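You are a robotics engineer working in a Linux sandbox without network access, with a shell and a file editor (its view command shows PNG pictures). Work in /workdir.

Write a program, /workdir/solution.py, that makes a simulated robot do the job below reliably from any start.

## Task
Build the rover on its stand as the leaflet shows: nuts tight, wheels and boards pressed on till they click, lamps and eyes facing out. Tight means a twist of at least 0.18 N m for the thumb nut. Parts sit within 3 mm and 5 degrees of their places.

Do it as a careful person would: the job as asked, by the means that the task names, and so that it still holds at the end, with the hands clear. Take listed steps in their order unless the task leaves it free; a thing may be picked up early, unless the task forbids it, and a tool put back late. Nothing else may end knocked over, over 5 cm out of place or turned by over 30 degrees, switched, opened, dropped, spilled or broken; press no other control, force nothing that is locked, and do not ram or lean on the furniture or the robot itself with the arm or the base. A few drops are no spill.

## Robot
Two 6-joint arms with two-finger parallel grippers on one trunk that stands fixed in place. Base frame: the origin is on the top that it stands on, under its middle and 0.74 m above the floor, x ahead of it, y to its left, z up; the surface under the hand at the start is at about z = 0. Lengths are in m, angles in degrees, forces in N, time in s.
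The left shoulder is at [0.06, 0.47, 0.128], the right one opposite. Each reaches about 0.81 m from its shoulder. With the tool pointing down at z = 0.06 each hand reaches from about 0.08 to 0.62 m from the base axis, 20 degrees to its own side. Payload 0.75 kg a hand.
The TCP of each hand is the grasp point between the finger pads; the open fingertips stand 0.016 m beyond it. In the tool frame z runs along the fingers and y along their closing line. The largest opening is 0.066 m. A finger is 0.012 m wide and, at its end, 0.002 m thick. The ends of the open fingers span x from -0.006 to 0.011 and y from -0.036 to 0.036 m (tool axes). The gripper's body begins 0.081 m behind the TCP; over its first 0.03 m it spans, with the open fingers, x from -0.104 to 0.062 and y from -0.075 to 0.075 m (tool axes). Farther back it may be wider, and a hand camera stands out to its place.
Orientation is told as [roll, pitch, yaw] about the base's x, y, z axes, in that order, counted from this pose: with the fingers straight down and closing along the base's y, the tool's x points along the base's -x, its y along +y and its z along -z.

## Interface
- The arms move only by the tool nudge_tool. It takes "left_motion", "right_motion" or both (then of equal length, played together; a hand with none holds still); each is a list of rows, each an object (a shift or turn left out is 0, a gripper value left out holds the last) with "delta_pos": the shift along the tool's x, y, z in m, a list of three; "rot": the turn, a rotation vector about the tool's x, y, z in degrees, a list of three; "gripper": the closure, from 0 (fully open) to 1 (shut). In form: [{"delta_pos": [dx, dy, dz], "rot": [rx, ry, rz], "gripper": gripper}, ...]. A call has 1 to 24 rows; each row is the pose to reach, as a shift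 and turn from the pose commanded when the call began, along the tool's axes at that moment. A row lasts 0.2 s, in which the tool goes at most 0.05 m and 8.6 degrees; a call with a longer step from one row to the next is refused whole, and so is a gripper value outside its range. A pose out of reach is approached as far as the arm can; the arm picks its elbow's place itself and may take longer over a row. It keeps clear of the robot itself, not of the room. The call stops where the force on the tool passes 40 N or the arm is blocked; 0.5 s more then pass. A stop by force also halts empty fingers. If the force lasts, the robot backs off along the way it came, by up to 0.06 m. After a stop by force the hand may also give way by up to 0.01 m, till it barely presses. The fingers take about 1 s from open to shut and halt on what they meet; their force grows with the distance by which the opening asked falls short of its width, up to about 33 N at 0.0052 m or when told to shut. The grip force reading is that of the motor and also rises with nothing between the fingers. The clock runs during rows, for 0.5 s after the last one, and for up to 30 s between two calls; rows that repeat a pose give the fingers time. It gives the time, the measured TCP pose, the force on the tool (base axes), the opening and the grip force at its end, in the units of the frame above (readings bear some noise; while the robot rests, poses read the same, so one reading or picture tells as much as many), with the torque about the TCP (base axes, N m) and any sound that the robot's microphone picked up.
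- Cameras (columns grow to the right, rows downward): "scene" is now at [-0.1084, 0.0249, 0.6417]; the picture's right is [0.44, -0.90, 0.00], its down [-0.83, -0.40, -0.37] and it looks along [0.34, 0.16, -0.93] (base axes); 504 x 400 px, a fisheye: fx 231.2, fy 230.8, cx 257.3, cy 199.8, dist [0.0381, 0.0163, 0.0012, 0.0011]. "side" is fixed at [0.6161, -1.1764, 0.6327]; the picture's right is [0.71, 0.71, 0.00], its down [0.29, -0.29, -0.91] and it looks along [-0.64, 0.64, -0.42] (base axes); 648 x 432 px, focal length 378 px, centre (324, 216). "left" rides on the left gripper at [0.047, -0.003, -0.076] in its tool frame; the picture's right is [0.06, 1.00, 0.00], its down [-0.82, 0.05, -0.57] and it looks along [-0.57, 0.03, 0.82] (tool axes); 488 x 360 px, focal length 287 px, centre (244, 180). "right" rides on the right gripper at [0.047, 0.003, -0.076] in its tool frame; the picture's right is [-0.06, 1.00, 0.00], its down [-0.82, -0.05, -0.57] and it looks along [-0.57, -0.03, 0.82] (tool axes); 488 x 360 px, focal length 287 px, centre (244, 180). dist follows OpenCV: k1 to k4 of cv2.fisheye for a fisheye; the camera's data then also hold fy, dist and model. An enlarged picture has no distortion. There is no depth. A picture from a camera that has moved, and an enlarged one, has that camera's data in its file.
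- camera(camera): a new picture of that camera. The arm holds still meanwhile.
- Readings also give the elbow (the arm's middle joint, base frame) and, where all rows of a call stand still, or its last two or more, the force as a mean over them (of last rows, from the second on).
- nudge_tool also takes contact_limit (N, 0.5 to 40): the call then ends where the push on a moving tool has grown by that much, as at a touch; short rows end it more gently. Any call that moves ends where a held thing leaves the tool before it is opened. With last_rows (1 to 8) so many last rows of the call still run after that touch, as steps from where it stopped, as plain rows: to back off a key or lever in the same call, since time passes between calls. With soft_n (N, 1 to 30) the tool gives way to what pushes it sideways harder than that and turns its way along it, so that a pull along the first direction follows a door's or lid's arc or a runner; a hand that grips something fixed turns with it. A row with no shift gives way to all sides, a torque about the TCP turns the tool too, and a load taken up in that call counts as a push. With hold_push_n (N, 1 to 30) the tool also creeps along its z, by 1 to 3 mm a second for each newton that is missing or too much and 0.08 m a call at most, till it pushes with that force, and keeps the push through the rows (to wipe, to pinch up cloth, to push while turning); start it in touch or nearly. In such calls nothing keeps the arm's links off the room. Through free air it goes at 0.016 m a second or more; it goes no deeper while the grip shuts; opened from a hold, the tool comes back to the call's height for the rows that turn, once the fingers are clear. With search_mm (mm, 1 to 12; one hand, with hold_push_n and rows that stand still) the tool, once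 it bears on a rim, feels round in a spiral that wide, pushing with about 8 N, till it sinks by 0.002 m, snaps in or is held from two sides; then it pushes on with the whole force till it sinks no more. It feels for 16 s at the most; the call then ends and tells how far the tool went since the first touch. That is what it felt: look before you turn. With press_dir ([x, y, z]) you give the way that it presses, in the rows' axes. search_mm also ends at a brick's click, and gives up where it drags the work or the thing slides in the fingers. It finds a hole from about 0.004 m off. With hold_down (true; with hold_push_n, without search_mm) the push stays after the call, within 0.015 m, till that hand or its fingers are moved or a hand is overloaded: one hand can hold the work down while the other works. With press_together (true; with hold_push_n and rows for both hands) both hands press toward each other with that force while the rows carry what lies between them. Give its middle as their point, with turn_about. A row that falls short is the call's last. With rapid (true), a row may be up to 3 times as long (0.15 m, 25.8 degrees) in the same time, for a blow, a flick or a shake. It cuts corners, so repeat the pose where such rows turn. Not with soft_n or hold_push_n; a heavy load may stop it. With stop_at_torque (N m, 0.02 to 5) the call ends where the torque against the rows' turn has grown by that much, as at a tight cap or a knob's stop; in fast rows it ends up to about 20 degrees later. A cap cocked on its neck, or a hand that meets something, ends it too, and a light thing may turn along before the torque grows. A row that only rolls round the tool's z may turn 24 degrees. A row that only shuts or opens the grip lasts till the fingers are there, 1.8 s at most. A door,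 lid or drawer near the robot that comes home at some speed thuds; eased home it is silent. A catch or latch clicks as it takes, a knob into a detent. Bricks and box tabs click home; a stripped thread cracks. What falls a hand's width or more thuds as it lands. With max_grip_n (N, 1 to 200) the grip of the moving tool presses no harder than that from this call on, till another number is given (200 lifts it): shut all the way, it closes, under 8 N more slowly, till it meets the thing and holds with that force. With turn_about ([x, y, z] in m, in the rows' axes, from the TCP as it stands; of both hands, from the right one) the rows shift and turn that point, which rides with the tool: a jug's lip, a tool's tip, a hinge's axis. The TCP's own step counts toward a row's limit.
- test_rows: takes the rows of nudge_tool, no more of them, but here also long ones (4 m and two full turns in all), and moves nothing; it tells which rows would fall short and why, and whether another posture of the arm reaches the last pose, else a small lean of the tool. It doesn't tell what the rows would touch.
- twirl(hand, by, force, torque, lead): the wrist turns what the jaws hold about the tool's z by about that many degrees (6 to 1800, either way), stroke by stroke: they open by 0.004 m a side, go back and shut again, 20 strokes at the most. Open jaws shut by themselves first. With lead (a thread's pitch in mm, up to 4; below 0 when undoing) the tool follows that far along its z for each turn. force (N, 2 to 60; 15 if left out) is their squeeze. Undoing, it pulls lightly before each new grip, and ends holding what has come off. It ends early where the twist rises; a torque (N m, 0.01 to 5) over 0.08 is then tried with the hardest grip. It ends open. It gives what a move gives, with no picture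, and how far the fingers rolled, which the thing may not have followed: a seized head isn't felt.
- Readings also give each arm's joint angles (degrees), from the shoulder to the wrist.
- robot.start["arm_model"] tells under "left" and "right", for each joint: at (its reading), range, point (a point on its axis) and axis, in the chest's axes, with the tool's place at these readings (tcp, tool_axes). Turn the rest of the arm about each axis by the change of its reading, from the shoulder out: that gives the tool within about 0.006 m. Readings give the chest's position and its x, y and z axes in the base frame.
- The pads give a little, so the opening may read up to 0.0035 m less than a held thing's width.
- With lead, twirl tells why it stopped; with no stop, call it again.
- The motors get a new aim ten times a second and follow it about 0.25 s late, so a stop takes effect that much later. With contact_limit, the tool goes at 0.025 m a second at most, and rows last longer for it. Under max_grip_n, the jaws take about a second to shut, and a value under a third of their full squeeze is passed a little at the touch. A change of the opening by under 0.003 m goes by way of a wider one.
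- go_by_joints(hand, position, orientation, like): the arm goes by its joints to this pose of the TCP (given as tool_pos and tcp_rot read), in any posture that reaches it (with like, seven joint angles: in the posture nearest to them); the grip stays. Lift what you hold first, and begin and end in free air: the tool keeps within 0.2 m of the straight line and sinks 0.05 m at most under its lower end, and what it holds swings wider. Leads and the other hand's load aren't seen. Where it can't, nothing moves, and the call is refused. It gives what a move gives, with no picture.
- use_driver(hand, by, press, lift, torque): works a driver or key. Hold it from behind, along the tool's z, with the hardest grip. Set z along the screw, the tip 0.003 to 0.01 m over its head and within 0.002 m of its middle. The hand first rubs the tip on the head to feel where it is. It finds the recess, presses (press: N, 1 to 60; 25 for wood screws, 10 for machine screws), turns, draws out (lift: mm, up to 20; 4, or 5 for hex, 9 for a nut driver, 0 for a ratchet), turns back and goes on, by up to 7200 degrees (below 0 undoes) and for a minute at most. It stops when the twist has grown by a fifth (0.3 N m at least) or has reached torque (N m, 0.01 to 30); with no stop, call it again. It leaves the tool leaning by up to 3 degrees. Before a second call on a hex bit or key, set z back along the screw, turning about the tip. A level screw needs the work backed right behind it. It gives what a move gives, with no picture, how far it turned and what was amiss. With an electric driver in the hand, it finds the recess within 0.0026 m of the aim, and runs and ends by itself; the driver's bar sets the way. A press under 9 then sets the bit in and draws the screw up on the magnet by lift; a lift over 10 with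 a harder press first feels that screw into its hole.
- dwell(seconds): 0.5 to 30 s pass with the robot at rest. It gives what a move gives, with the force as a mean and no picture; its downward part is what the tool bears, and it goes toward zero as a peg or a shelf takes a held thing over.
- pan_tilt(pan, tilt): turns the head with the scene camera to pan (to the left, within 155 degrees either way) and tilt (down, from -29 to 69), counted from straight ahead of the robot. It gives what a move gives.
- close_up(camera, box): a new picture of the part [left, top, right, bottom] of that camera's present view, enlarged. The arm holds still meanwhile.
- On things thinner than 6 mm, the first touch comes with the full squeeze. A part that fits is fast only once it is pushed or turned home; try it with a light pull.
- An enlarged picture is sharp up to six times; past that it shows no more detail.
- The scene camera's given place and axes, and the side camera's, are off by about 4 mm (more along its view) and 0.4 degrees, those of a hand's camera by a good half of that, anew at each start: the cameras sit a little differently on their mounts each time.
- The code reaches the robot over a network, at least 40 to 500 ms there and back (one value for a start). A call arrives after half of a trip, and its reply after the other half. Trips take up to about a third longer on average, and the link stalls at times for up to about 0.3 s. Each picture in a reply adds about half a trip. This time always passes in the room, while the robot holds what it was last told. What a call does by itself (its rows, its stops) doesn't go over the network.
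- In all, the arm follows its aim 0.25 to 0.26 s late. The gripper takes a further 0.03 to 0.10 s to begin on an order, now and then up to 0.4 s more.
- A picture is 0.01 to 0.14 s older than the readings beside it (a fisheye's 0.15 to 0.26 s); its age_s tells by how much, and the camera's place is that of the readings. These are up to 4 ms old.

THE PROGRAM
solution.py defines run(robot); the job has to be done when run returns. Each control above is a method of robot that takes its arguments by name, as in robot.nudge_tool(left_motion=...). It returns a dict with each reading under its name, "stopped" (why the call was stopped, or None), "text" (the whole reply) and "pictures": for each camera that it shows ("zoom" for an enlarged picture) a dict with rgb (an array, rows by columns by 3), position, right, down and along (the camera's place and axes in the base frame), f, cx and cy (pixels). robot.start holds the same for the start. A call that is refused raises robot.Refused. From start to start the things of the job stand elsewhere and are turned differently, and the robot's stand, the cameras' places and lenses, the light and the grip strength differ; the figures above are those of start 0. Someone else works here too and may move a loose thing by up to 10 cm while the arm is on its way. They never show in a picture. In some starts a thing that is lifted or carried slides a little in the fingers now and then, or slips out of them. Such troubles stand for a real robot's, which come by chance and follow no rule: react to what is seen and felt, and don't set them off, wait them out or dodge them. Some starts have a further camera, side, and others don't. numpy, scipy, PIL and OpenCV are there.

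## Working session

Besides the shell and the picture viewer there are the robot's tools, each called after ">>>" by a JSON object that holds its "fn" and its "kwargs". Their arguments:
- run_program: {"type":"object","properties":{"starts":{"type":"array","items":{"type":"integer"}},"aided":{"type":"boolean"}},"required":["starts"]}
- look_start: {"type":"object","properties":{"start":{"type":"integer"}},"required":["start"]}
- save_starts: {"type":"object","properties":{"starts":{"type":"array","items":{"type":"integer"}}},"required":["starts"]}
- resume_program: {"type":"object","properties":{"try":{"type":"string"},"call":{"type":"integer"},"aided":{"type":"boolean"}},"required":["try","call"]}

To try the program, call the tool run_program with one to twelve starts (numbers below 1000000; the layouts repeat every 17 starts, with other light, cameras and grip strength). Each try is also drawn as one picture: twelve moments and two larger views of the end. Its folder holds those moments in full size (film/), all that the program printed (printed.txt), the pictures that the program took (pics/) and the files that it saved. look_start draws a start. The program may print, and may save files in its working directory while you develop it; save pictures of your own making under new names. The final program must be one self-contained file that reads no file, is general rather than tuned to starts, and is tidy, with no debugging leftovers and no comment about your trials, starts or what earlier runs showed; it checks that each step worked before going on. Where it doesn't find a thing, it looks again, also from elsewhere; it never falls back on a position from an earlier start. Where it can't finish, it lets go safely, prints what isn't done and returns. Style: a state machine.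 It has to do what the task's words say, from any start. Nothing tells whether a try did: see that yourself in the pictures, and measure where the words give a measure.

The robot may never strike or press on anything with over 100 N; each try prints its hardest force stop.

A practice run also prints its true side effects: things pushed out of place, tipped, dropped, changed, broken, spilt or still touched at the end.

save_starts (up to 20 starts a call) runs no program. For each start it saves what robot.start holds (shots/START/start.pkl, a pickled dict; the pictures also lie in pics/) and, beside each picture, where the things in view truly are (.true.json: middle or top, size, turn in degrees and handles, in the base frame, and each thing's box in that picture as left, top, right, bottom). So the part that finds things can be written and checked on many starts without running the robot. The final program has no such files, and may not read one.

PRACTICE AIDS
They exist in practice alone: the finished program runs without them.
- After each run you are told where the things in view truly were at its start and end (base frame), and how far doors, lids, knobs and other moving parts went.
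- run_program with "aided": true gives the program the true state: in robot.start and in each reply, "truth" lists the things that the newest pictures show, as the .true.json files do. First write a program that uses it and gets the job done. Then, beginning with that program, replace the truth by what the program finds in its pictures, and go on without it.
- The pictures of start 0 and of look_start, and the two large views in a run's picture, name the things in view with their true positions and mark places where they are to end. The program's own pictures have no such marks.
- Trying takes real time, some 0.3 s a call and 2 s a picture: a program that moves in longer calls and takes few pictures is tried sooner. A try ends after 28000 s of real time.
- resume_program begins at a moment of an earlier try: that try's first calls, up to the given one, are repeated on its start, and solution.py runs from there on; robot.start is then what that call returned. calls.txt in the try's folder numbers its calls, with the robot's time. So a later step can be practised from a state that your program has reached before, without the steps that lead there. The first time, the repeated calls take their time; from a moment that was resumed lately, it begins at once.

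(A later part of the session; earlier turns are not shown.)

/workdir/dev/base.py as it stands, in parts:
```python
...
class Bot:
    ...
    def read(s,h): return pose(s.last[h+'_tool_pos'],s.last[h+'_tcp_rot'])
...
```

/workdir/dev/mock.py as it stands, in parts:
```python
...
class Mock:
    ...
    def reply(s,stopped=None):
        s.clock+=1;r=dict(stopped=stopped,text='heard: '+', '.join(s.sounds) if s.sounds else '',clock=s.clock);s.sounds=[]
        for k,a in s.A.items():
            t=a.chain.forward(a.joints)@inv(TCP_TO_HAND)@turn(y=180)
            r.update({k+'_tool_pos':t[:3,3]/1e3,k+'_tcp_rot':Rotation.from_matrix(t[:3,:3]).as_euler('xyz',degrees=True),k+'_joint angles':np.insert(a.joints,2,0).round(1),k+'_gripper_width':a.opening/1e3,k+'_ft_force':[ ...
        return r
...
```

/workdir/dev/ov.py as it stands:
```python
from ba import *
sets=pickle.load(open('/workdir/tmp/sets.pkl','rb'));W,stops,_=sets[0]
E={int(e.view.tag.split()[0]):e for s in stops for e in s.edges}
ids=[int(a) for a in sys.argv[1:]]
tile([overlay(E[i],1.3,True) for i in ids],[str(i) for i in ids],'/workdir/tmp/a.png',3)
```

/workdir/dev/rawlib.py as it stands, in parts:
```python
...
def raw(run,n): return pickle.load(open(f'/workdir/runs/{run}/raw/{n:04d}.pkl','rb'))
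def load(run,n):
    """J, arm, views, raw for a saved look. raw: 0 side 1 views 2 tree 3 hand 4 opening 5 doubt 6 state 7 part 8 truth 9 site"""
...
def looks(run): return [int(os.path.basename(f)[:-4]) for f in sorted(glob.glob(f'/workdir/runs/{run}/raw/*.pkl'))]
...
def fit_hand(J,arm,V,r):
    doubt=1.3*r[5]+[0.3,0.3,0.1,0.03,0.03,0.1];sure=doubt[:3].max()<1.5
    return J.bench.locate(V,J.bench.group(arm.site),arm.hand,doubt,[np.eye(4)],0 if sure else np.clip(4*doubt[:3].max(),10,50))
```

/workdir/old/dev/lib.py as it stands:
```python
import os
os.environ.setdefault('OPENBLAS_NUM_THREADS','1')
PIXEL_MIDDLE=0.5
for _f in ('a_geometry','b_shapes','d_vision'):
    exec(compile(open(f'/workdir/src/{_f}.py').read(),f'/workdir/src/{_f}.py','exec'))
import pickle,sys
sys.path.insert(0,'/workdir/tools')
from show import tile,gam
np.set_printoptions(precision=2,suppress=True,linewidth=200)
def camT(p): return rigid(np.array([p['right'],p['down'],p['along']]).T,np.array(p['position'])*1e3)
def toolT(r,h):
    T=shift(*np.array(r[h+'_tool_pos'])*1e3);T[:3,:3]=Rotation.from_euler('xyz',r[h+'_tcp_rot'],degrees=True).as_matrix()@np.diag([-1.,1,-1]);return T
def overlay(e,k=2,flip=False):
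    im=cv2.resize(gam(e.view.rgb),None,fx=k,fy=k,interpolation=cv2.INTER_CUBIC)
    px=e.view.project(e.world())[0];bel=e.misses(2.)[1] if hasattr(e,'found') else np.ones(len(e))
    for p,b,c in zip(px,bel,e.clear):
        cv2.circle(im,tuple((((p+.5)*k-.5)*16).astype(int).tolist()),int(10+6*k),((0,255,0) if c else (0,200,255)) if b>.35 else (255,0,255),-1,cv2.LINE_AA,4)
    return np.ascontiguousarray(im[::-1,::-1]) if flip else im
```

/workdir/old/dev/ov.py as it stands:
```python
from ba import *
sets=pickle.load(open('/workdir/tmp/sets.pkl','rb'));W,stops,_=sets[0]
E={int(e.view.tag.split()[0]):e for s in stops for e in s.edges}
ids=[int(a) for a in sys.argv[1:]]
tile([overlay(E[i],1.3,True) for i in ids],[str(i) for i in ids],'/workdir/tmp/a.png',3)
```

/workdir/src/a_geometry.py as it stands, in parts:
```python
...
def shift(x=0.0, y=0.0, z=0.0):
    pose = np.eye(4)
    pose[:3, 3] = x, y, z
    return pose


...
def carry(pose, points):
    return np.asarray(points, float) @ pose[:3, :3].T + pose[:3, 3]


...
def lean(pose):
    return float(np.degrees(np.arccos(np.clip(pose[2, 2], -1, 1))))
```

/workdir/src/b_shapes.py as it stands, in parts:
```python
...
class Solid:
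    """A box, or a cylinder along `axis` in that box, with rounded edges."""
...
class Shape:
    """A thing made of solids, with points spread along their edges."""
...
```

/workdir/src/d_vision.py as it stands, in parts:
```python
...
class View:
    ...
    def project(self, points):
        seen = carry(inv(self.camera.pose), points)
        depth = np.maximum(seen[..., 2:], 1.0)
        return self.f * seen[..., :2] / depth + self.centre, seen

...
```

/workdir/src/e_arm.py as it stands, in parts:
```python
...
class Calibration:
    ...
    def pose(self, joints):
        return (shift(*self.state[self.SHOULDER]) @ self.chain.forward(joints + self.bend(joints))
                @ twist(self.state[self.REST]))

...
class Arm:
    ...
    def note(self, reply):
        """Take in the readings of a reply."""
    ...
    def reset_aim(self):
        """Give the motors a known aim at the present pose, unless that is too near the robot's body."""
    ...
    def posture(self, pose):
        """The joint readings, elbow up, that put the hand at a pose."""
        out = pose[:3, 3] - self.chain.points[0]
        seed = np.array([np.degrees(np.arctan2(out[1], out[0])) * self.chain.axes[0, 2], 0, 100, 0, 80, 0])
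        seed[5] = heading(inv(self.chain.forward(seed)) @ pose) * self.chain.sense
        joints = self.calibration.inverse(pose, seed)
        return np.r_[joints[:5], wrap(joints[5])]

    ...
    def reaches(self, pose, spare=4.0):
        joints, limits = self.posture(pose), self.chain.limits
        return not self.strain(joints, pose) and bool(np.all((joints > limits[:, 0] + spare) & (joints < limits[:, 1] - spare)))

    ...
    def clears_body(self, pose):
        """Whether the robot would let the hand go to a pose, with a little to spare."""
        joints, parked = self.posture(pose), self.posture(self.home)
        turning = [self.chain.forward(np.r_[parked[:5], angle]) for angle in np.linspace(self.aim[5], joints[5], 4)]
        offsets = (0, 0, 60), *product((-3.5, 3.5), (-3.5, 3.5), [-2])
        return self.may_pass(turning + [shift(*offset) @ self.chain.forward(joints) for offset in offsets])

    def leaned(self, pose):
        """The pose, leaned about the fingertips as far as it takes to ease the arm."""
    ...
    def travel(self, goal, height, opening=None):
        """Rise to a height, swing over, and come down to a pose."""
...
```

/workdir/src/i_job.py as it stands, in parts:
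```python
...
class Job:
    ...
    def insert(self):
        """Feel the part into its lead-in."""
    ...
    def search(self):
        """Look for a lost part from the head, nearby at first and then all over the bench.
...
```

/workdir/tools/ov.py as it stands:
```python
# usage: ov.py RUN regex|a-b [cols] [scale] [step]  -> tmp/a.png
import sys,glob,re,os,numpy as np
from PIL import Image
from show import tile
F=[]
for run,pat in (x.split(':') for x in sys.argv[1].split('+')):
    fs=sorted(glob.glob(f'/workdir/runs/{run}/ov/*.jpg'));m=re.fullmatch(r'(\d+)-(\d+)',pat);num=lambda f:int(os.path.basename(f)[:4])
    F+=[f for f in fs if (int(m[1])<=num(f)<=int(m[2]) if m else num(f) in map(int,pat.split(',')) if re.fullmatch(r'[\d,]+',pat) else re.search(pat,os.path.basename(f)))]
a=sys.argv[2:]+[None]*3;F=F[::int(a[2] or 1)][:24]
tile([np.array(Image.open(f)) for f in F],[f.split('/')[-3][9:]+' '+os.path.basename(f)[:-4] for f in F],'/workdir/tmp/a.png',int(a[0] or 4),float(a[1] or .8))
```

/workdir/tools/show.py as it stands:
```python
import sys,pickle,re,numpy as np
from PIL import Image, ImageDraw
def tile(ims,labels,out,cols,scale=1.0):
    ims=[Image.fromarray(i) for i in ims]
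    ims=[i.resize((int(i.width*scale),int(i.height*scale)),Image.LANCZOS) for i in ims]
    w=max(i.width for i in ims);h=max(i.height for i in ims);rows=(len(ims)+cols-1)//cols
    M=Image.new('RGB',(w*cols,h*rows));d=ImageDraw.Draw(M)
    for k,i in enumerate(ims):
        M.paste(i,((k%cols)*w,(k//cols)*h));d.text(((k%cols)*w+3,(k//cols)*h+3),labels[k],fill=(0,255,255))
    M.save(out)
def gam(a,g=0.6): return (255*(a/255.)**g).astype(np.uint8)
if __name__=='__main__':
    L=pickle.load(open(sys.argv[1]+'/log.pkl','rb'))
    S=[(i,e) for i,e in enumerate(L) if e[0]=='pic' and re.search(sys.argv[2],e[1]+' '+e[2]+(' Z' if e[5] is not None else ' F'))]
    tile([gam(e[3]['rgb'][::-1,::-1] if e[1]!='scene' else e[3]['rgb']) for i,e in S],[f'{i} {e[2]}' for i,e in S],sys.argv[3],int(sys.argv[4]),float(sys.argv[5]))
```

```bash
cd /workdir && cat dev/rawlib.py; cat dev/ba3.py | head -50; ls runs/029_start23/ov | grep -E 'nut_(acq|appr)|deck_(appr|bring|insp)|battery_(app|insp)|spacer_(app|acq)' | tr '\n' ' '
```

```text
import harness
from lib import *
_J={}
def loadck(f): return mend(pickle.load(open(f,'rb')))
def mend(J):
    J.bench.scene=[J.bench.table,*J.bench.things];F=Bench(None,J.arms);J.bench.stand.shape=F.stand.shape;J.bench.table.shape=F.table.shape
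    for a in J.arms:
        a.hand.shape=GRIPPER_BODY
        for f,s in zip(a.fingers,(1,-1)): f.shape=finger_shape(s)
    return J
def raw(run,n): return pickle.load(open(f'/workdir/runs/{run}/raw/{n:04d}.pkl','rb'))
def load(run,n):
    """J, arm, views, raw for a saved look. raw: 0 side 1 views 2 tree 3 hand 4 opening 5 doubt 6 state 7 part 8 truth 9 site"""
    if run not in _J: _J[run]=loadck(sorted(glob.glob(f'/workdir/runs/{run}/ck/*.pkl'))[1])
    J=_J[run];r=raw(run,n);arm=next(a for a in J.arms if a.side==r[0])
    by={b.name:b for b in J.bench.things+[a.hand for a in J.arms]+[arm.pads]}
    for k,(p,l) in r[2].items(): by[k].parent=by.get(p);by[k].local=l
    for a in J.arms: a.hand.pose=a.home
    arm.hand.pose=r[3];arm.set_opening(r[4]);arm.site=by.get(r[9]);V=[]
    for i,(png,f,c,l) in enumerate(r[1]):
        V.append(View(dict(rgb=cv2.imdecode(png,1),f=f,cx=c[0]+.5,cy=c[1]+.5),Body('zoom',arm.camera,l) if i else arm.camera,arm.fingers))
    return J,arm,V,r
def looks(run): return [int(os.path.basename(f)[:-4]) for f in sorted(glob.glob(f'/workdir/runs/{run}/raw/*.pkl'))]
NAMES={'chassis':'chassis','motor':'motor','wheel':'wheel','spacer':'spacer','battery':'battery','deck':'rover deck','nut':'nut','computer':'computer','green':'shield','bar':'light bar','finder':'finder','stand':'stand'}
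def true_of(B,r,part):
    """truth entry of a part and the error of its middle against the truth, both relative to the stand"""
    key=next((v for k,v in NAMES.items() if k in part.name),None);T=r[8] or []
    st=[t for t in T if 'stand' in t['name']];c=[t for t in T if key and key in t['name']]
    if not st or not c: return None,None
    off=np.multiply(st[0]['centre'],1e3)-B.stand.middle
    t=min(c,key=lambda t:norm(np.multiply(t['centre'],1e3)-off-part.middle))
    return t,part.middle+off-np.multiply(t['centre'],1e3)
def fit_hand(J,arm,V,r):
    doubt=1.3*r[5]+[0.3,0.3,0.1,0.03,0.03,0.1];sure=doubt[:3].max()<1.5
    return J.bench.locate(V,J.bench.group(arm.site),arm.hand,doubt,[np.eye(4)],0 if sure else np.clip(4*doubt[:3].max(),10,50))
# bundle-adjusts solids' lo/hi over the two-view inspect looks and take looks. usage: ba3.py 'regex of parts' RUNGLOB
from rawlib import *
def key(b): return b.name if 'board' in b.name or 'tray' in b.name or 'motor' in b.name else b.name.split()[-1]
B0=Bench(None,[]);OFF={};N=0;SHP={}
for b in B0.things:
    if key(b) not in OFF: OFF[key(b)]=N;N+=6*len(b.shape.solids);SHP[key(b)]=b.shape
def events(run,state,pat):
    """(part, looks) for each stay in a state"""
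    L=[(int(l[:4]),l[15:].strip()) for l in open(f'/workdir/runs/{run}/log.txt') if l[12:14]=='=='];K=looks(run)
    return [(a[1],[n for n in K if a[0]<n<=b[0]]) for a,b in zip(L,L[1:]) if re.match(state,a[1]) and re.search(pat,a[1])]
def both(run,ns):
    V=[]
    for n in ns:
        J,arm,v,r=load(run,n);fit_hand(J,arm,v,r);V+=[x.fixed() for x in v]
        if n==ns[0]: r0=r
    return J,arm,V,r0
def acc(run):
    H=np.zeros((N,N));g=np.zeros(N);M=np.zeros((N//6,2))
    for name,ns in events(run,'inspect|take|review',sys.argv[1]+'|review'):
        if len(ns)<2: continue
        J,arm,V,r=both(run,ns);site=arm.site;G=J.bench.group(site);free={}
        for v in V:
            h=next((h for h in free if norm((h.pose-v.camera.pose)[:3,3])<1),None) or Body('h',None,v.camera.pose)
            free[h]=[.7,.7,.7,.3,.3,.3];v.camera.attach(h)
        for b in G:
            if b is not site: b.attach(site);free[b]=[.4,.4,.1,.2,.2,.7]
        f=Fit(V,G,J.bench.scene,free,(6,4));A=[];Bm=[];w=[];y=[]
        if r[7] and f.match([J.bench.named[r[7]]])[0]<.6: continue
        for e in f.edges:
            miss,bel,sn=e.misses(2.5);sl=e.slopes(sn);S=np.zeros((len(e),N))
            for i in range(len(e)):
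                b=G[e.body[i]];o=b.shape.owner[e.index[i]];s=b.shape.solids[o];pl=np.clip((e.points[i]-s.lo)/(s.hi-s.lo),0,1) if b.shape.flank[e.index[i]] else b.shape.place[e.index[i]];l=sl[i]@b.pose[:3,:3];c=OFF[key(b)]+6*o
                S[i,c:c+6]=np.r_[l*(1-pl),l*pl];M[c//6]+=e.weight[i]*np.array([min(1,2*bel[i]),1])
            A.append(f.jacobian(e,sn));Bm.append(S);w.append(e.trust(bel,1,.1));y.append(miss)
        A,S,w,y=np.vstack(A),np.vstack(Bm),np.concatenate(w),np.concatenate(y)
        gone=np.concatenate([untwist(inv(a)@b.local) for b,a in zip(f.free,f.first)])
        AA=np.linalg.inv(A.T@(A*w[:,None])+np.diag(f.stiffness));AS=A.T@(S*w[:,None])
        H+=S.T@(S*w[:,None])-AS.T@AA@AS;g+=S.T@(w*y)-AS.T@AA@(A.T@(w*y)-f.stiffness*gone)
    return H,g,M
def runs(pat): return sorted(os.path.basename(d) for d in glob.glob('/workdir/runs/'+pat))
if __name__=='__main__':
    from multiprocessing import Pool
    with Pool(2) as P: O=P.map(acc,runs(sys.argv[2]),1)
    H,g,M=(sum(o[i] for o in O) for i in range(3));C=np.linalg.inv(H+np.eye(N)/.4**2);d=C@g
    for k,sh in SHP.items():
        if not re.search(sys.argv[3],k): continue
        for i,s in enumerate(sh.solids):
            c=OFF[k]+6*i;v=np.r_[s.lo,s.hi];m=M[c//6]
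            if m[1]>20 and (np.abs(d[c:c+6]).max()>.2 or m[0]/m[1]<.5): print(k,i,' '.join('%s %.1f%s..%.1f%s'%('xyz'[a],v[a],'%+.1f'%d[c+a] if abs(d[c+a])>.1 else '',v[a+3],'%+.1f'%d[c+a+3] if abs(d[c+a+3])>.1 else '') for a in range(3)),'m%.2f/%d'%(m[0]/m[1],m[1]))
0241_rear-spacer_approach.jpg 0242_rear-spacer_approach.jpg 0294_front-spacer_approach.jpg 0295_front-spacer_approach.jpg 0344_battery_approach.jpg 0345_battery_approach.jpg 0375_battery_inspect.jpg 0376_battery_inspect.jpg 0378_battery_inspect.jpg 0379_battery_inspect.jpg 0383_deck_approach.jpg 0391_deck_bring.jpg 0407_deck_inspect.jpg 0409_deck_inspect.jpg 0413_rear-nut_approach.jpg 0414_rear-nut_approach.jpg 0605_front-nut_approach.jpg 0606_front-nut_approach.jpg 
```

```bash
cd /workdir && grep -E "refind|candidates" runs/02[2-4]*/log.txt | awk '{print $1,$2,$3,$4,$5,$6}' | head -40; python3 tools/ov.py '029_start23:413,605,383,241+029_start29:398,401' 3 1
```

```text
runs/022_start1/log.txt: 586 411 refind stand [173.6
runs/022_start1/log.txt:1155 1019 refind stand [173.3 -11.8
runs/022_start1/log.txt:1211 1078 refind stand [173.4 -11.8
runs/022_start1/log.txt:1232 1098 refind stand [173.4 -11.8
runs/022_start1/log.txt:1332 1198 refind stand [173.4 -11.8
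runs/022_start1/log.txt:1389 1248 refind stand [173.4 -11.8
runs/022_start1/log.txt:1435 1287 refind stand [173.4 -11.8
runs/022_start16/log.txt: 380 213 refind stand [139.
runs/022_start16/log.txt: 686 517 refind frame tray
runs/022_start16/log.txt: 688 517 candidates 8s 0.91
runs/022_start16/log.txt: 691 532 candidates 6s 0.47
runs/022_start16/log.txt: 701 548 refind frame tray
runs/022_start16/log.txt: 703 548 candidates 6s 0.91
runs/022_start16/log.txt: 706 561 candidates 6s 0.47
runs/022_start16/log.txt: 716 575 refind frame tray
runs/022_start16/log.txt: 718 575 candidates 9s 0.92
runs/022_start16/log.txt: 721 590 candidates 6s 0.46
runs/022_start16/log.txt:1361 1150 refind electronics tray [
runs/022_start16/log.txt:1363 1150 candidates 8s 0.79 [
runs/022_start16/log.txt:1366 1164 candidates 5s 0.73 [
runs/022_start16/log.txt:1531 1341 refind electronics tray [
runs/022_start16/log.txt:1533 1341 candidates 7s 0.78 [
runs/022_start16/log.txt:1536 1355 candidates 6s 0.77 [
runs/022_start16/log.txt:1558 1382 refind electronics tray [
runs/022_start16/log.txt:1560 1382 candidates 7s 0.79 [
runs/022_start16/log.txt:1563 1396 candidates 5s 0.79 [
runs/022_start16/log.txt:1580 1421 refind electronics tray [
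runs/022_start16/log.txt:1582 1421 candidates 7s 0.79 [
runs/022_start16/log.txt:1585 1434 candidates 5s 0.77 [
runs/022_start16/log.txt:1607 1462 refind electronics tray [
runs/022_start16/log.txt:1609 1462 candidates 8s 0.72 [
runs/022_start16/log.txt:1612 1477 candidates 5s 0.80 [
runs/022_start16/log.txt:1725 1556 refind electronics tray [
runs/022_start16/log.txt:1727 1556 candidates 8s 0.80 [
runs/022_start16/log.txt:1730 1571 candidates 6s 0.77 [
runs/022_start16/log.txt:1772 1604 refind electronics tray [
runs/022_start16/log.txt:1774 1604 candidates 8s 0.83 [
runs/022_start16/log.txt:1777 1620 candidates 6s 0.72 [
runs/022_start16/log.txt:1956 1766 refind stand [139.9 -21.5
runs/022_start2/log.txt: 566 625 refind frame tray
```

View /workdir/tmp/a.png

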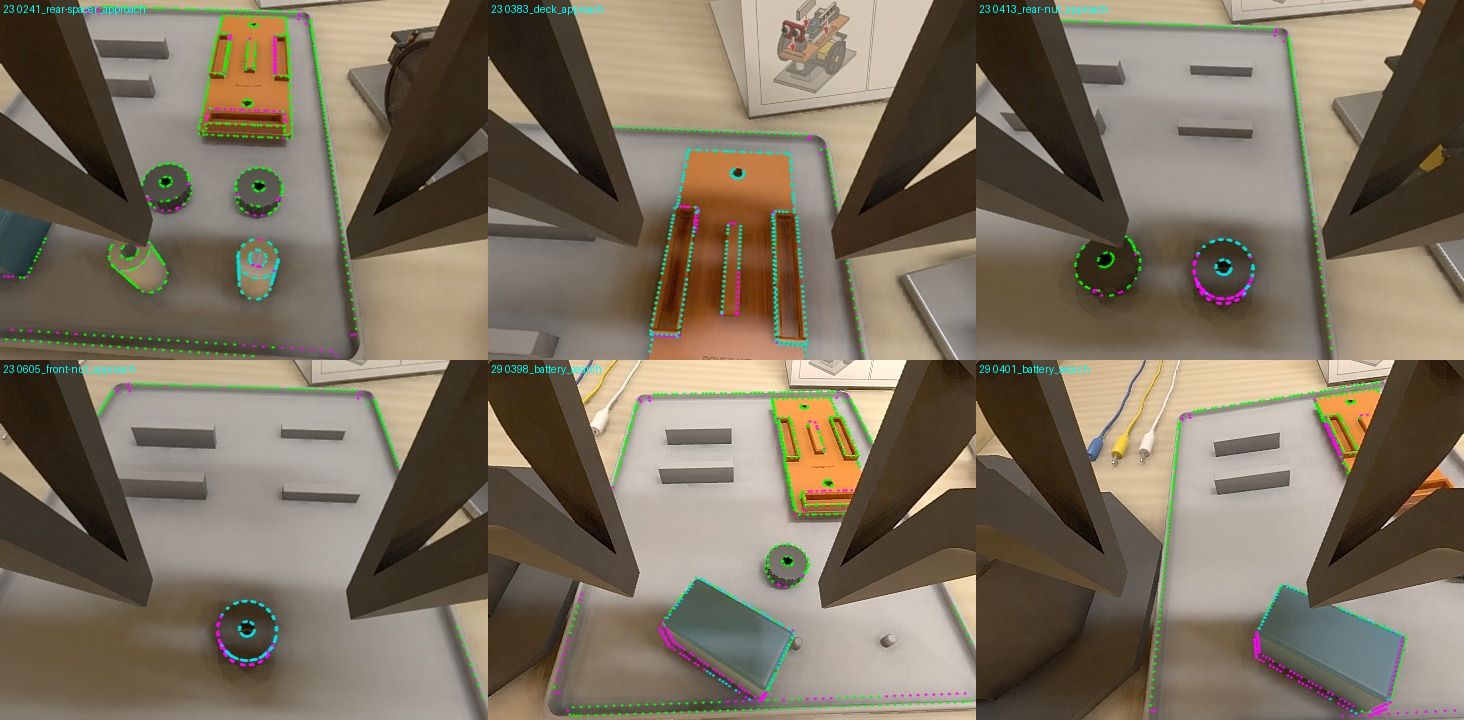

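```bash
cd /workdir/dev && cat > /tmp/m.py <<'E'
from rawlib import *
sys.path.insert(0,'/workdir/tools')
from show import tile
ims=[];names=[]
for run,n in (('029_start23',413),('029_start23',605),('029_start29',398),('029_start3',620)):
    J,arm,V,r=load(run,n);fit_hand(J,arm,V,r);T=J.bench.trays[0].pose;v=V[0]
    im=cv2.resize(gam(v.rgb),None,fx=3,fy=3,interpolation=cv2.INTER_CUBIC)
    for x,y,z in (((22,30),(-30,30),21.7),((-30,-22),(-30,30),21.7),((31,39),(-127,-79),13.7),((-29,-21),(-127,-79),13.7),((-169.5,-164.5),(-63.5,-58.5),12),((-169.5,-164.5),(-115.5,-110.5),12)):
        c=Shape(Solid(x,y,(4,z),GREY),spacing=2).corner
        for p in v.project(carry(T,c))[0]: cv2.circle(im,tuple(((p+.5)*3-.5).round().astype(int).tolist()),1,(255,0,0),-1)
    im=im[::-1,::-1];ims.append(im[100:500,100:1100] if n!=398 else im[650:1050,400:1400]);names.append(str(n))
tile(ims,names,'/workdir/tmp/a.png',2,.8)
E
PYTHONPATH=. python3 /tmp/m.py
```

```text
Traceback (most recent call last):
  File "/tmp/m.py", line 1, in <module>
    from rawlib import *
  File "/workdir/dev/rawlib.py", line 1, in <module>
    import harness
  File "/workdir/dev/harness.py", line 2, in <module>
    import lib,traceback
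  File "/workdir/dev/lib.py", line 4, in <module>
    exec(compile(open(_f).read(),_f,'exec'))
    ~~~~^^^^^^^^^^^^^^^^^^^^^^^^^^^^^^^^^^^^
  File "/workdir/src/a_geometry.py", line 8, in <module>
    import cv2
ModuleNotFoundError: No module named 'cv2'
```

View /workdir/tmp/a.png

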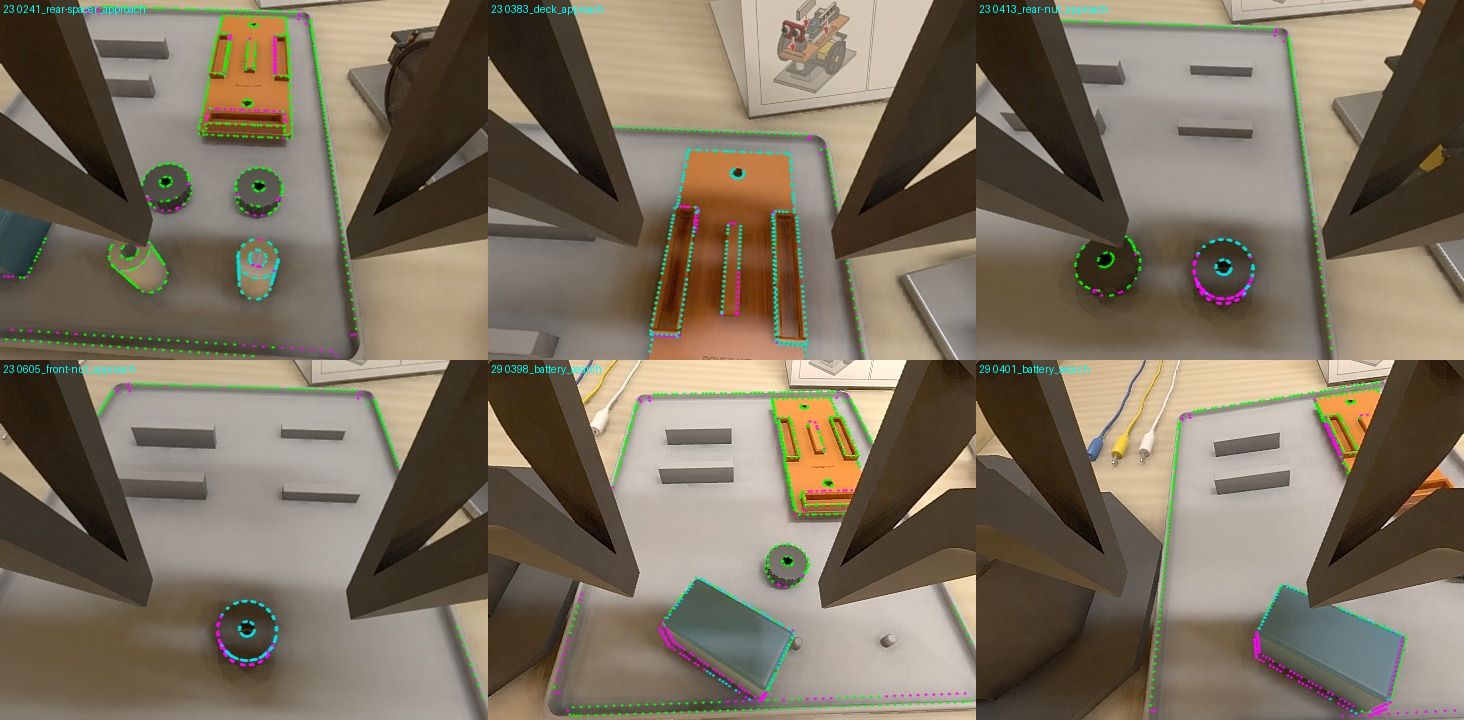

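```bash
cd /workdir/dev && cp /tmp/m.py m.py && python3 m.py
```

```text
Traceback (most recent call last):
  File "/workdir/dev/m.py", line 6, in <module>
    J,arm,V,r=load(run,n);fit_hand(J,arm,V,r);T=J.bench.trays[0].pose;v=V[0]
              ~~~~^^^^^^^
  File "/workdir/dev/rawlib.py", line 15, in load
    J=_J[run];r=raw(run,n);arm=next(a for a in J.arms if a.side==r[0])
                ~~~^^^^^^^
  File "/workdir/dev/rawlib.py", line 11, in raw
    def raw(run,n): return pickle.load(open(f'/workdir/runs/{run}/raw/{n:04d}.pkl','rb'))
                                       ~~~~^^^^^^^^^^^^^^^^^^^^^^^^^^^^^^^^^^^^^^^^^^^^^
FileNotFoundError: [Errno 2] No such file or directory: '/workdir/runs/029_start23/raw/0413.pkl'
```

View /workdir/tmp/a.png

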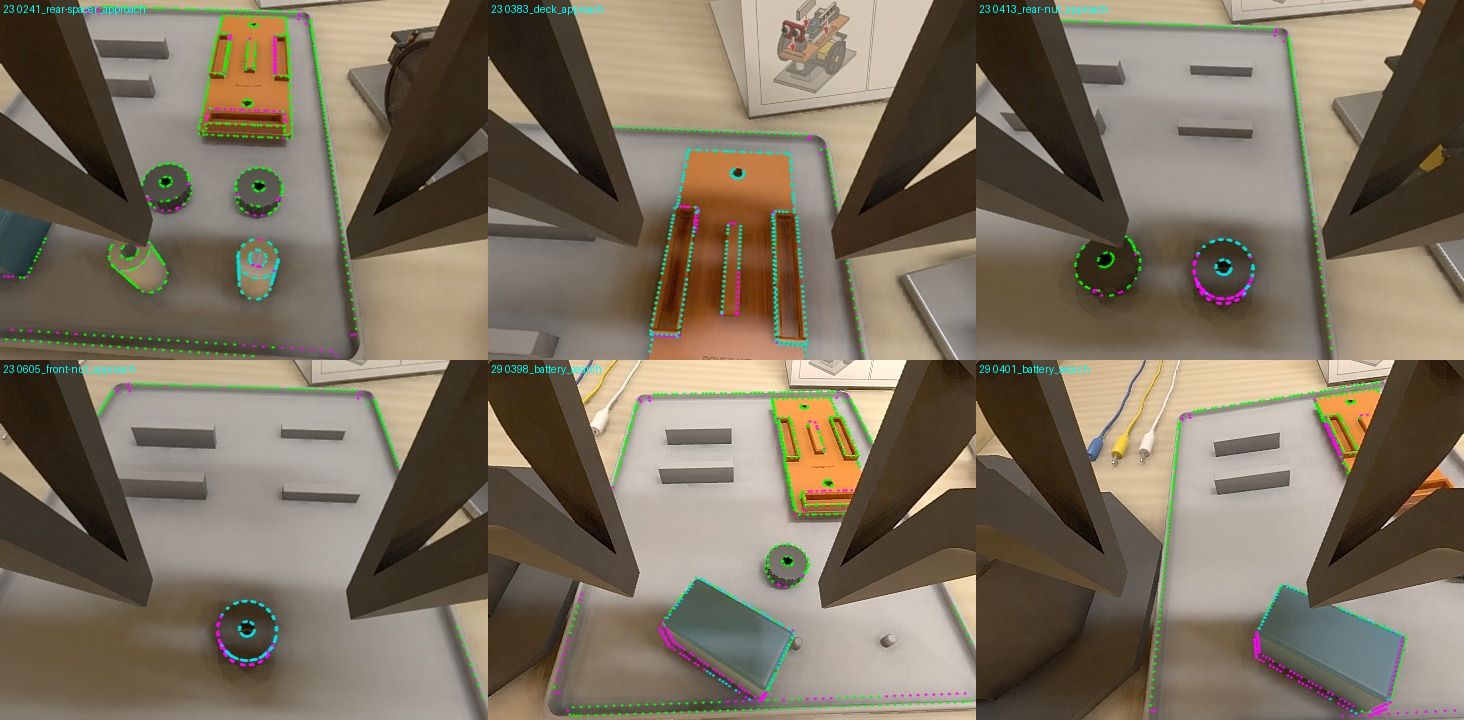

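```bash
cd /workdir/dev && sed -i 's/load(run,n)/load(run,n+1)/' m.py && python3 m.py && echo ok
```

```text
ok
```

View /workdir/tmp/a.png

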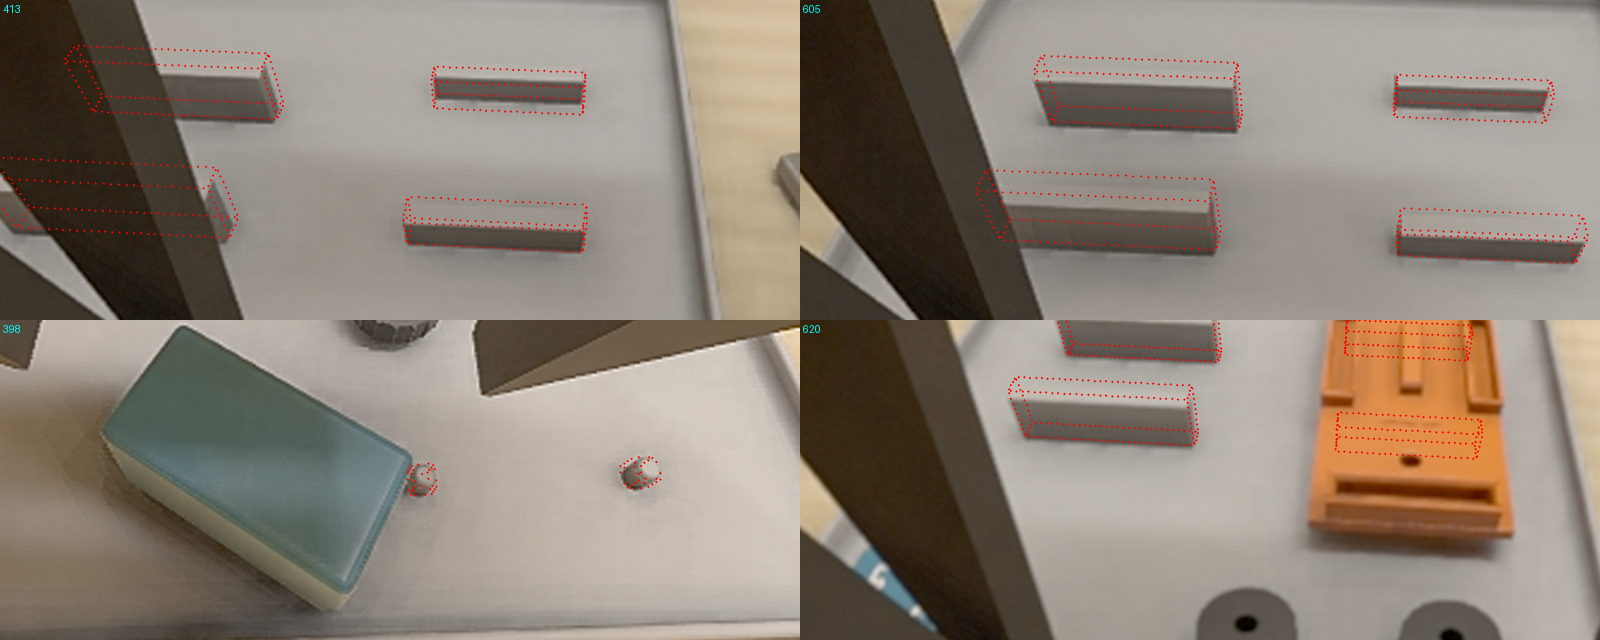

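```bash
cd /workdir && grep -nE '^ *(72[4-9]) ' runs/029_start3/calls.txt | cut -c1-420; cd dev; cat > m.py <<'E'
from rawlib import *
J,arm,V,r=load('029_start3',728);print(arm.hand.pose.round(2),r[10].round(1));arm.calibration.state=r[11]
P=arm.hand.pose
for y in (45,-45):
    g=arm.leaned(P@shift(y=y));print(y,g[:3,3].round(),lean(g),arm.posture(g).round(),arm.reaches(g))
print(arm.chain.limits,arm.chain.points)
E
python3 m.py
```

```text
724:724 1291.3 s test_rows
725:725 1291.6 s test_rows
726:726 1295.5 s nudge_tool
727:727 1295.7 s camera
728:728 1296.2 s close_up
729:729 1298.2 s nudge_tool
[[  1.    -0.     0.    62.58]
 [  0.     0.99  -0.15 305.28]
 [ -0.     0.15   0.99  76.7 ]
 [  0.     0.     0.     1.  ]] [ 90.5 -24.1 141.4  -1.8  71.4  91.1]
45 [ 62. 350.  83.] 20.669510253860132 [ 90. -24. 142.  -2.  82.  91.] True
-45 [ 63. 261.  70.] 8.669774803846378 [ 91. -14. 135.  -2.  68.  91.] True
[[-175.  175.]
 [-104.   70.]
 [   2.  178.]
 [-175.  175.]
 [-105.  126.]
 [-175.  175.]] [[ 60.1 470.2  80.1]
 [ 60.1 470.2 128.1]
 [103.3 470.3 430.9]
 [301.  470.9 461.3]
 [399.8 471.2 476.5]
 [398.1 471.1 371.8]]
```

```bash
cd /workdir && cat > solution.py <<'E'
import sys
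sys.path.insert(0,'/workdir/dev')
from lib import *
def run(robot):
    J=Job(robot);a=J.arms[0];a.reset_aim();a.travel(a.home,150,66);a.reset_aim()
    call=J.link.call
    def c(n,**k):
        r=call(n,**k)
        if n=='test_rows': print(r['text'][:700])
        return r
    J.link.call=c
    for y in (305,330,350):
        g=a.leaned(shift(62,y,83));print(y,lean(g),a.clears_body(g))
    g=a.leaned(shift(62,305,77));a.travel(g,150)
    try: a.travel(a.leaned(shift(62,350,83)),80)
    except Trouble: print(a.reply['text'][:300])
E
```

```text
(no output)
```

>>> {"fn": "run_program", "kwargs": {"starts": [3], "aided": true}}

```text
start 3: the program ran to its end; ended at 12 s after 8 calls; force stops 0; side effects: none; picture: runs/030_start3/film.png
truly, at the start (base frame, m): build stand middle [0.153, -0.048, 0.02], turned -97.0 degrees; rover chassis middle [0.193, 0.282, 0.04], turned -91.0 degrees; battery pack middle [0.051, 0.301, 0.019], turned -91.0 degrees; rover deck middle [0.19, 0.179, 0.019], turned -91.0 degrees; range finder middle [0.061, -0.33, 0.018], turned -93.0 degrees; drive motor middle [0.223, -0.286, 0.015], turned -3.0 degrees; deck spacer middle [0.025, 0.224, 0.021], turned -91.0 degrees; light bar middle [0.02, -0.227, 0.013], turned 177.0 degrees; drive motor middle [0.226, -0.225, 0.015], turned -3.0 degrees; deck spacer middle [0.024, 0.172, 0.021], turned -91.0 degrees; light bar middle [0.014, -0.317, 0.013], turned 177.0 degrees; drive wheel middle [0.128, -0.35, 0.034], turned -3.0 degrees; drive wheel middle [0.218, -0.356, 0.034], turned -3.0 degrees; thumb nut middle [0.073, 0.223, 0.011], turned -91.0 degrees; thumb nut middle [0.072, 0.171, 0.011], turned -91.0 degrees; computer module middle [0.139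, -0.21, 0.012], turned -93.0 degrees
truly, at the end (base frame, m): build stand middle [0.153, -0.048, 0.02], turned -97.0 degrees; rover chassis middle [0.193, 0.282, 0.04], turned -91.0 degrees; battery pack middle [0.051, 0.301, 0.019], turned -91.0 degrees; rover deck middle [0.19, 0.179, 0.019], turned -91.0 degrees; range finder middle [0.061, -0.33, 0.018], turned -93.0 degrees; drive motor middle [0.223, -0.286, 0.015], turned -3.0 degrees; deck spacer middle [0.025, 0.224, 0.021], turned -91.0 degrees; light bar middle [0.02, -0.227, 0.013], turned 177.0 degrees; drive motor middle [0.226, -0.225, 0.015], turned -3.0 degrees; deck spacer middle [0.024, 0.172, 0.021], turned -91.0 degrees; light bar middle [0.014, -0.317, 0.013], turned 177.0 degrees; drive wheel middle [0.128, -0.35, 0.034], turned -3.0 degrees; drive wheel middle [0.218, -0.356, 0.034], turned -3.0 degrees; thumb nut middle [0.073, 0.223, 0.011], turned -91.0 degrees; thumb nut middle [0.072, 0.171, 0.011], turned -91.0 degrees; computer module middle [0.139, -0.21, 0.012], turned -93.0 degrees
every row is in reach
305 8.999999999999902 True
every row is in reach
330 14.999999999999824 True
every row is in reach
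350 20.99999999999977 True
```

```bash
cd /workdir && cat > solution.py <<'E'
import sys
sys.path.insert(0,'/workdir/dev')
from lib import *
import rawlib
def run(robot):
    J=Job(robot);a=J.arms[0];a.reset_aim();a.travel(a.home,150,66);a.reset_aim()
    r=rawlib.raw('029_start3',728);a.calibration.state=r[11];a.note(a.reply)
    call=J.link.call
    def c(n,**k):
        r=call(n,**k)
        if n=='test_rows': print(r['text'][:300])
        return r
    J.link.call=c
    P=a.leaned(shift(63,307,74))
    for y in (0,15,30,45,-45):
        g=a.leaned(P@shift(y=y));print(y,lean(g),a.posture(g).round(),a.clears_body(g))
    a.travel(P,150)
    for g in (shift(z=20)@P,P@shift(y=45)):
      try: a.travel(g,80)
      except Trouble: print(a.reply['text'][:200],a.joints);a.reset_aim()
E
sed -n '/^ 72[6-9]/p' runs/029_start3/log.txt | cut -c1-400
```

```text
 726   1296 move l to [ 63. 307. 74.] miss [ 0. -1. 2.8 -0.3 0.1 0.2] F [ 1. -7. 1.]
 728   1296 fit#1981 left hand [-0.9 2.5 2.5 -0.2 0.7 -0.6] m 0.75/237 
 729   1298 >> nudge_tool left hand out of reach, approached as far as the arm can: row 4 (row 4: the arm would meet the robot's body; short by 0.015 m and 5.0 degrees)
 729   1298 !! trouble Stopped out of reach
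 729   1298 == retreat battery 
```

>>> {"fn": "run_program", "kwargs": {"starts": [3], "aided": true}}

```text
start 3: the program ran to its end; ended at 14 s after 11 calls; force stops 0; side effects: none; picture: runs/031_start3/film.png
truly, at the start (base frame, m): build stand middle [0.153, -0.048, 0.02], turned -97.0 degrees; rover chassis middle [0.193, 0.282, 0.04], turned -91.0 degrees; battery pack middle [0.051, 0.301, 0.019], turned -91.0 degrees; rover deck middle [0.19, 0.179, 0.019], turned -91.0 degrees; range finder middle [0.061, -0.33, 0.018], turned -93.0 degrees; drive motor middle [0.223, -0.286, 0.015], turned -3.0 degrees; deck spacer middle [0.025, 0.224, 0.021], turned -91.0 degrees; light bar middle [0.02, -0.227, 0.013], turned 177.0 degrees; drive motor middle [0.226, -0.225, 0.015], turned -3.0 degrees; deck spacer middle [0.024, 0.172, 0.021], turned -91.0 degrees; light bar middle [0.014, -0.317, 0.013], turned 177.0 degrees; drive wheel middle [0.128, -0.35, 0.034], turned -3.0 degrees; drive wheel middle [0.218, -0.356, 0.034], turned -3.0 degrees; thumb nut middle [0.073, 0.223, 0.011], turned -91.0 degrees; thumb nut middle [0.072, 0.171, 0.011], turned -91.0 degrees; computer module middle [0.139, -0.21, 0.012], turned -93.0 degrees
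truly, at the end (base frame, m): build stand middle [0.153, -0.048, 0.02], turned -97.0 degrees; rover chassis middle [0.193, 0.282, 0.04], turned -91.0 degrees; battery pack middle [0.051, 0.301, 0.019], turned -91.0 degrees; rover deck middle [0.19, 0.179, 0.019], turned -91.0 degrees; range finder middle [0.061, -0.33, 0.018], turned -93.0 degrees; drive motor middle [0.223, -0.286, 0.015], turned -3.0 degrees; deck spacer middle [0.025, 0.224, 0.021], turned -91.0 degrees; light bar middle [0.02, -0.227, 0.013], turned 177.0 degrees; drive motor middle [0.226, -0.225, 0.015], turned -3.0 degrees; deck spacer middle [0.024, 0.172, 0.021], turned -91.0 degrees; light bar middle [0.014, -0.317, 0.013], turned 177.0 degrees; drive wheel middle [0.128, -0.35, 0.034], turned -3.0 degrees; drive wheel middle [0.218, -0.356, 0.034], turned -3.0 degrees; thumb nut middle [0.073, 0.223, 0.011], turned -91.0 degrees; thumb nut middle [0.072, 0.171, 0.011], turned -91.0 degrees; computer module middle [0.139, -0.21, 0.012], turned -93.0 degrees
every row is in reach
0 8.999999999999902 [ 90. -24. 142.  -2.  71.  91.] True
every row is in reach
15 11.999996362492718 [ 90. -25. 142.  -2.  74.  91.] True
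left hand would fall short: row 6, 7, 8, 9 (row 6: the arm would meet the robot's body; short by 0.005 m and 0.0 degrees; no clear posture reaches the last pose from here; it does with the tool turned by [15.0, 0.0, 0.0] degrees about the base axes)
30 14.999971192327623 [ 90. -26. 143.  -2.  78.  91.] False
every row is in reach
45 20.999882220842498 [ 90. -24. 143.  -2.  82.  91.] True
every row is in reach
-45 8.999999999999902 [ 91. -14. 135.  -2.  68.  91.] True
```

```bash
cd /workdir/dev; cat > m.py <<'E'
from rawlib import *
for d in sorted(glob.glob('/workdir/runs/02[49]_start*')):
    run=os.path.basename(d);best={}
    for n in looks(run):
        r=raw(run,n)
        if len(r)>10 and r[10][2]>best.get(r[0],(0,))[0]: best[r[0]]=(round(r[10][2]),round(r[10][1]),round(r[10][4]),round(r[10][5]),r[6],r[7])
    print(run,*[' '.join(map(str,v))+' |' for v in best.values()])
E
python3 m.py
```

```text
024_start1 151 -21 52 -4 take battery | 156 -29 48 128 take left wheel |
024_start10 151 -19 54 1 take battery | 156 -25 50 12 take right light bar |
024_start13 150 -19 48 15 take battery | 154 -24 50 4 take range finder |
024_start14 152 -23 48 -1 take battery | 155 -25 50 169 take range finder |
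024_start15 144 -14 53 71 take chassis | 153 -25 53 150 take left wheel |
024_start17 153 -23 54 -3 take battery | 155 -23 49 13 take right light bar |
024_start19 149 -18 48 9 take battery | 154 -27 52 154 take left wheel |
024_start20 153 -22 49 3 take battery | 164 -40 41 12 take range finder |
024_start4 151 -20 48 17 take battery | 156 -26 51 7 take right light bar |
024_start6 142 -13 48 62 take chassis | 150 -21 50 134 take right wheel |
029_start2 141 -11 50 63 take chassis | 106 -12 85 18 survey chassis |
029_start21 151 -20 47 17 take battery | 156 -27 53 170 take range finder |
029_start23 150 -19 46 9 take battery | 156 -30 52 165 take left wheel |
029_start25 150 -19 54 -4 take battery | 156 -28 50 0 take range finder |
029_start26 151 -20 54 10 take battery | 155 -26 51 5 take range finder |
029_start28 151 -19 56 5 take battery | 155 -25 52 -1 take range finder |
029_start29 150 -18 53 6 take battery | 156 -26 49 14 take right light bar |
029_start3 150 -18 53 3 take battery | 152 -23 58 -19 take left wheel |
029_start32 150 -19 51 20 take battery | 153 -25 53 151 take left wheel |
029_start33 149 -18 50 15 take battery | 155 -28 53 -15 take left wheel |
029_start5 151 -24 55 103 bring chassis | 106 -12 85 17 survey chassis |
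029_start7 152 -22 48 8 lower battery | 144 -10 46 141 take left motor |
```

```bash
cd /workdir && cp -r src old/src_029 && cat tools/sub.py && cat src/a_geometry.py && python3 - <<'E'
import re,glob,numpy as np
M=[]
for f in glob.glob('/workdir/runs/02[49]_start[1-9][0-9]/log.txt'):
    L=open(f).read().split('\n');st=''
    for a,b in zip(L,L[1:]):
        if '==' in a: st=a[15:]
        if st.startswith('take') and 'grip 0' in b and 'miss' in a:
            M.append((np.array(re.search(r'miss \[(.*?)\]',a)[1].split(),float),st,f[-16:-8]))
A=np.array([m[0] for m in M]);print(len(A),np.percentile(np.abs(A[:,:3]),[50,95,99,100],axis=0))
E
```

```text
def sub(p,*pairs):
    p='/workdir/'+p;s=open(p).read()
    for a,b in pairs:
        assert a in s,(p,a);s=s.replace(a,b)
    open(p,'w').write(s)
def between(p,a,b,new):
    p='/workdir/'+p;s=open(p).read();i=s.index(a);j=s.index(b,i+1) if b else len(s);open(p,'w').write(s[:i]+new+s[j:])
import copy
import re
from contextlib import suppress
from dataclasses import dataclass, replace
from itertools import chain, product
from operator import itemgetter

import cv2
import numpy as np
from scipy.spatial import ConvexHull
from scipy.spatial.transform import Rotation


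# ---------------------------------------------------------------- geometry
# Lengths are in mm and angles in degrees; a pose is a 4 x 4 matrix.

def shift(x=0.0, y=0.0, z=0.0):
    pose = np.eye(4)
    pose[:3, 3] = x, y, z
    return pose


def turn(x=0.0, y=0.0, z=0.0):
    """The pose that turns by a rotation vector."""
    pose = np.eye(4)
    pose[:3, :3] = cv2.Rodrigues(np.radians([x, y, z]).astype(float))[0]
    return pose


def pivot(point, rotation):
    """The pose that turns by a rotation vector about a point."""
    return shift(*point) @ turn(*rotation) @ shift(*-np.asarray(point))


def twist(six):
    return shift(*six[:3]) @ turn(*six[3:])


def untwist(pose):
    return np.r_[pose[:3, 3], Rotation.from_matrix(pose[:3, :3]).as_rotvec(degrees=True)]


def inv(pose):
    out = np.eye(4)
    out[:3, :3] = pose[:3, :3].T
    out[:3, 3] = -pose[:3, :3].T @ pose[:3, 3]
    return out


def rigid(axes, origin):
    """The pose nearest to these axes (columns) at this origin."""
    u, _, vt = np.linalg.svd(axes)
    pose = shift(*origin)
    pose[:3, :3] = u @ vt
    return pose


def carry(pose, points):
    return np.asarray(points, float) @ pose[:3, :3].T + pose[:3, 3]


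def unit(vectors):
    return vectors / (np.linalg.norm(vectors, axis=-1, keepdims=True) + 1e-12)


def dot(a, b):
    return np.einsum('...i,...i->...', a, b)


def norm(vector):
    return float(np.linalg.norm(vector))


def wrap(angle, period=360.0):
    return (angle + period / 2) % period - period / 2


def heading(pose):
    return float(np.degrees(np.arctan2(pose[1, 0], pose[0, 0])))


def lean(pose):
    return float(np.degrees(np.arccos(np.clip(pose[2, 2], -1, 1))))
284 [[0.3 0.3 0.4]
 [0.8 0.8 0.9]
 [1.1 1.  1. ]
 [1.2 1.2 1.7]]
```

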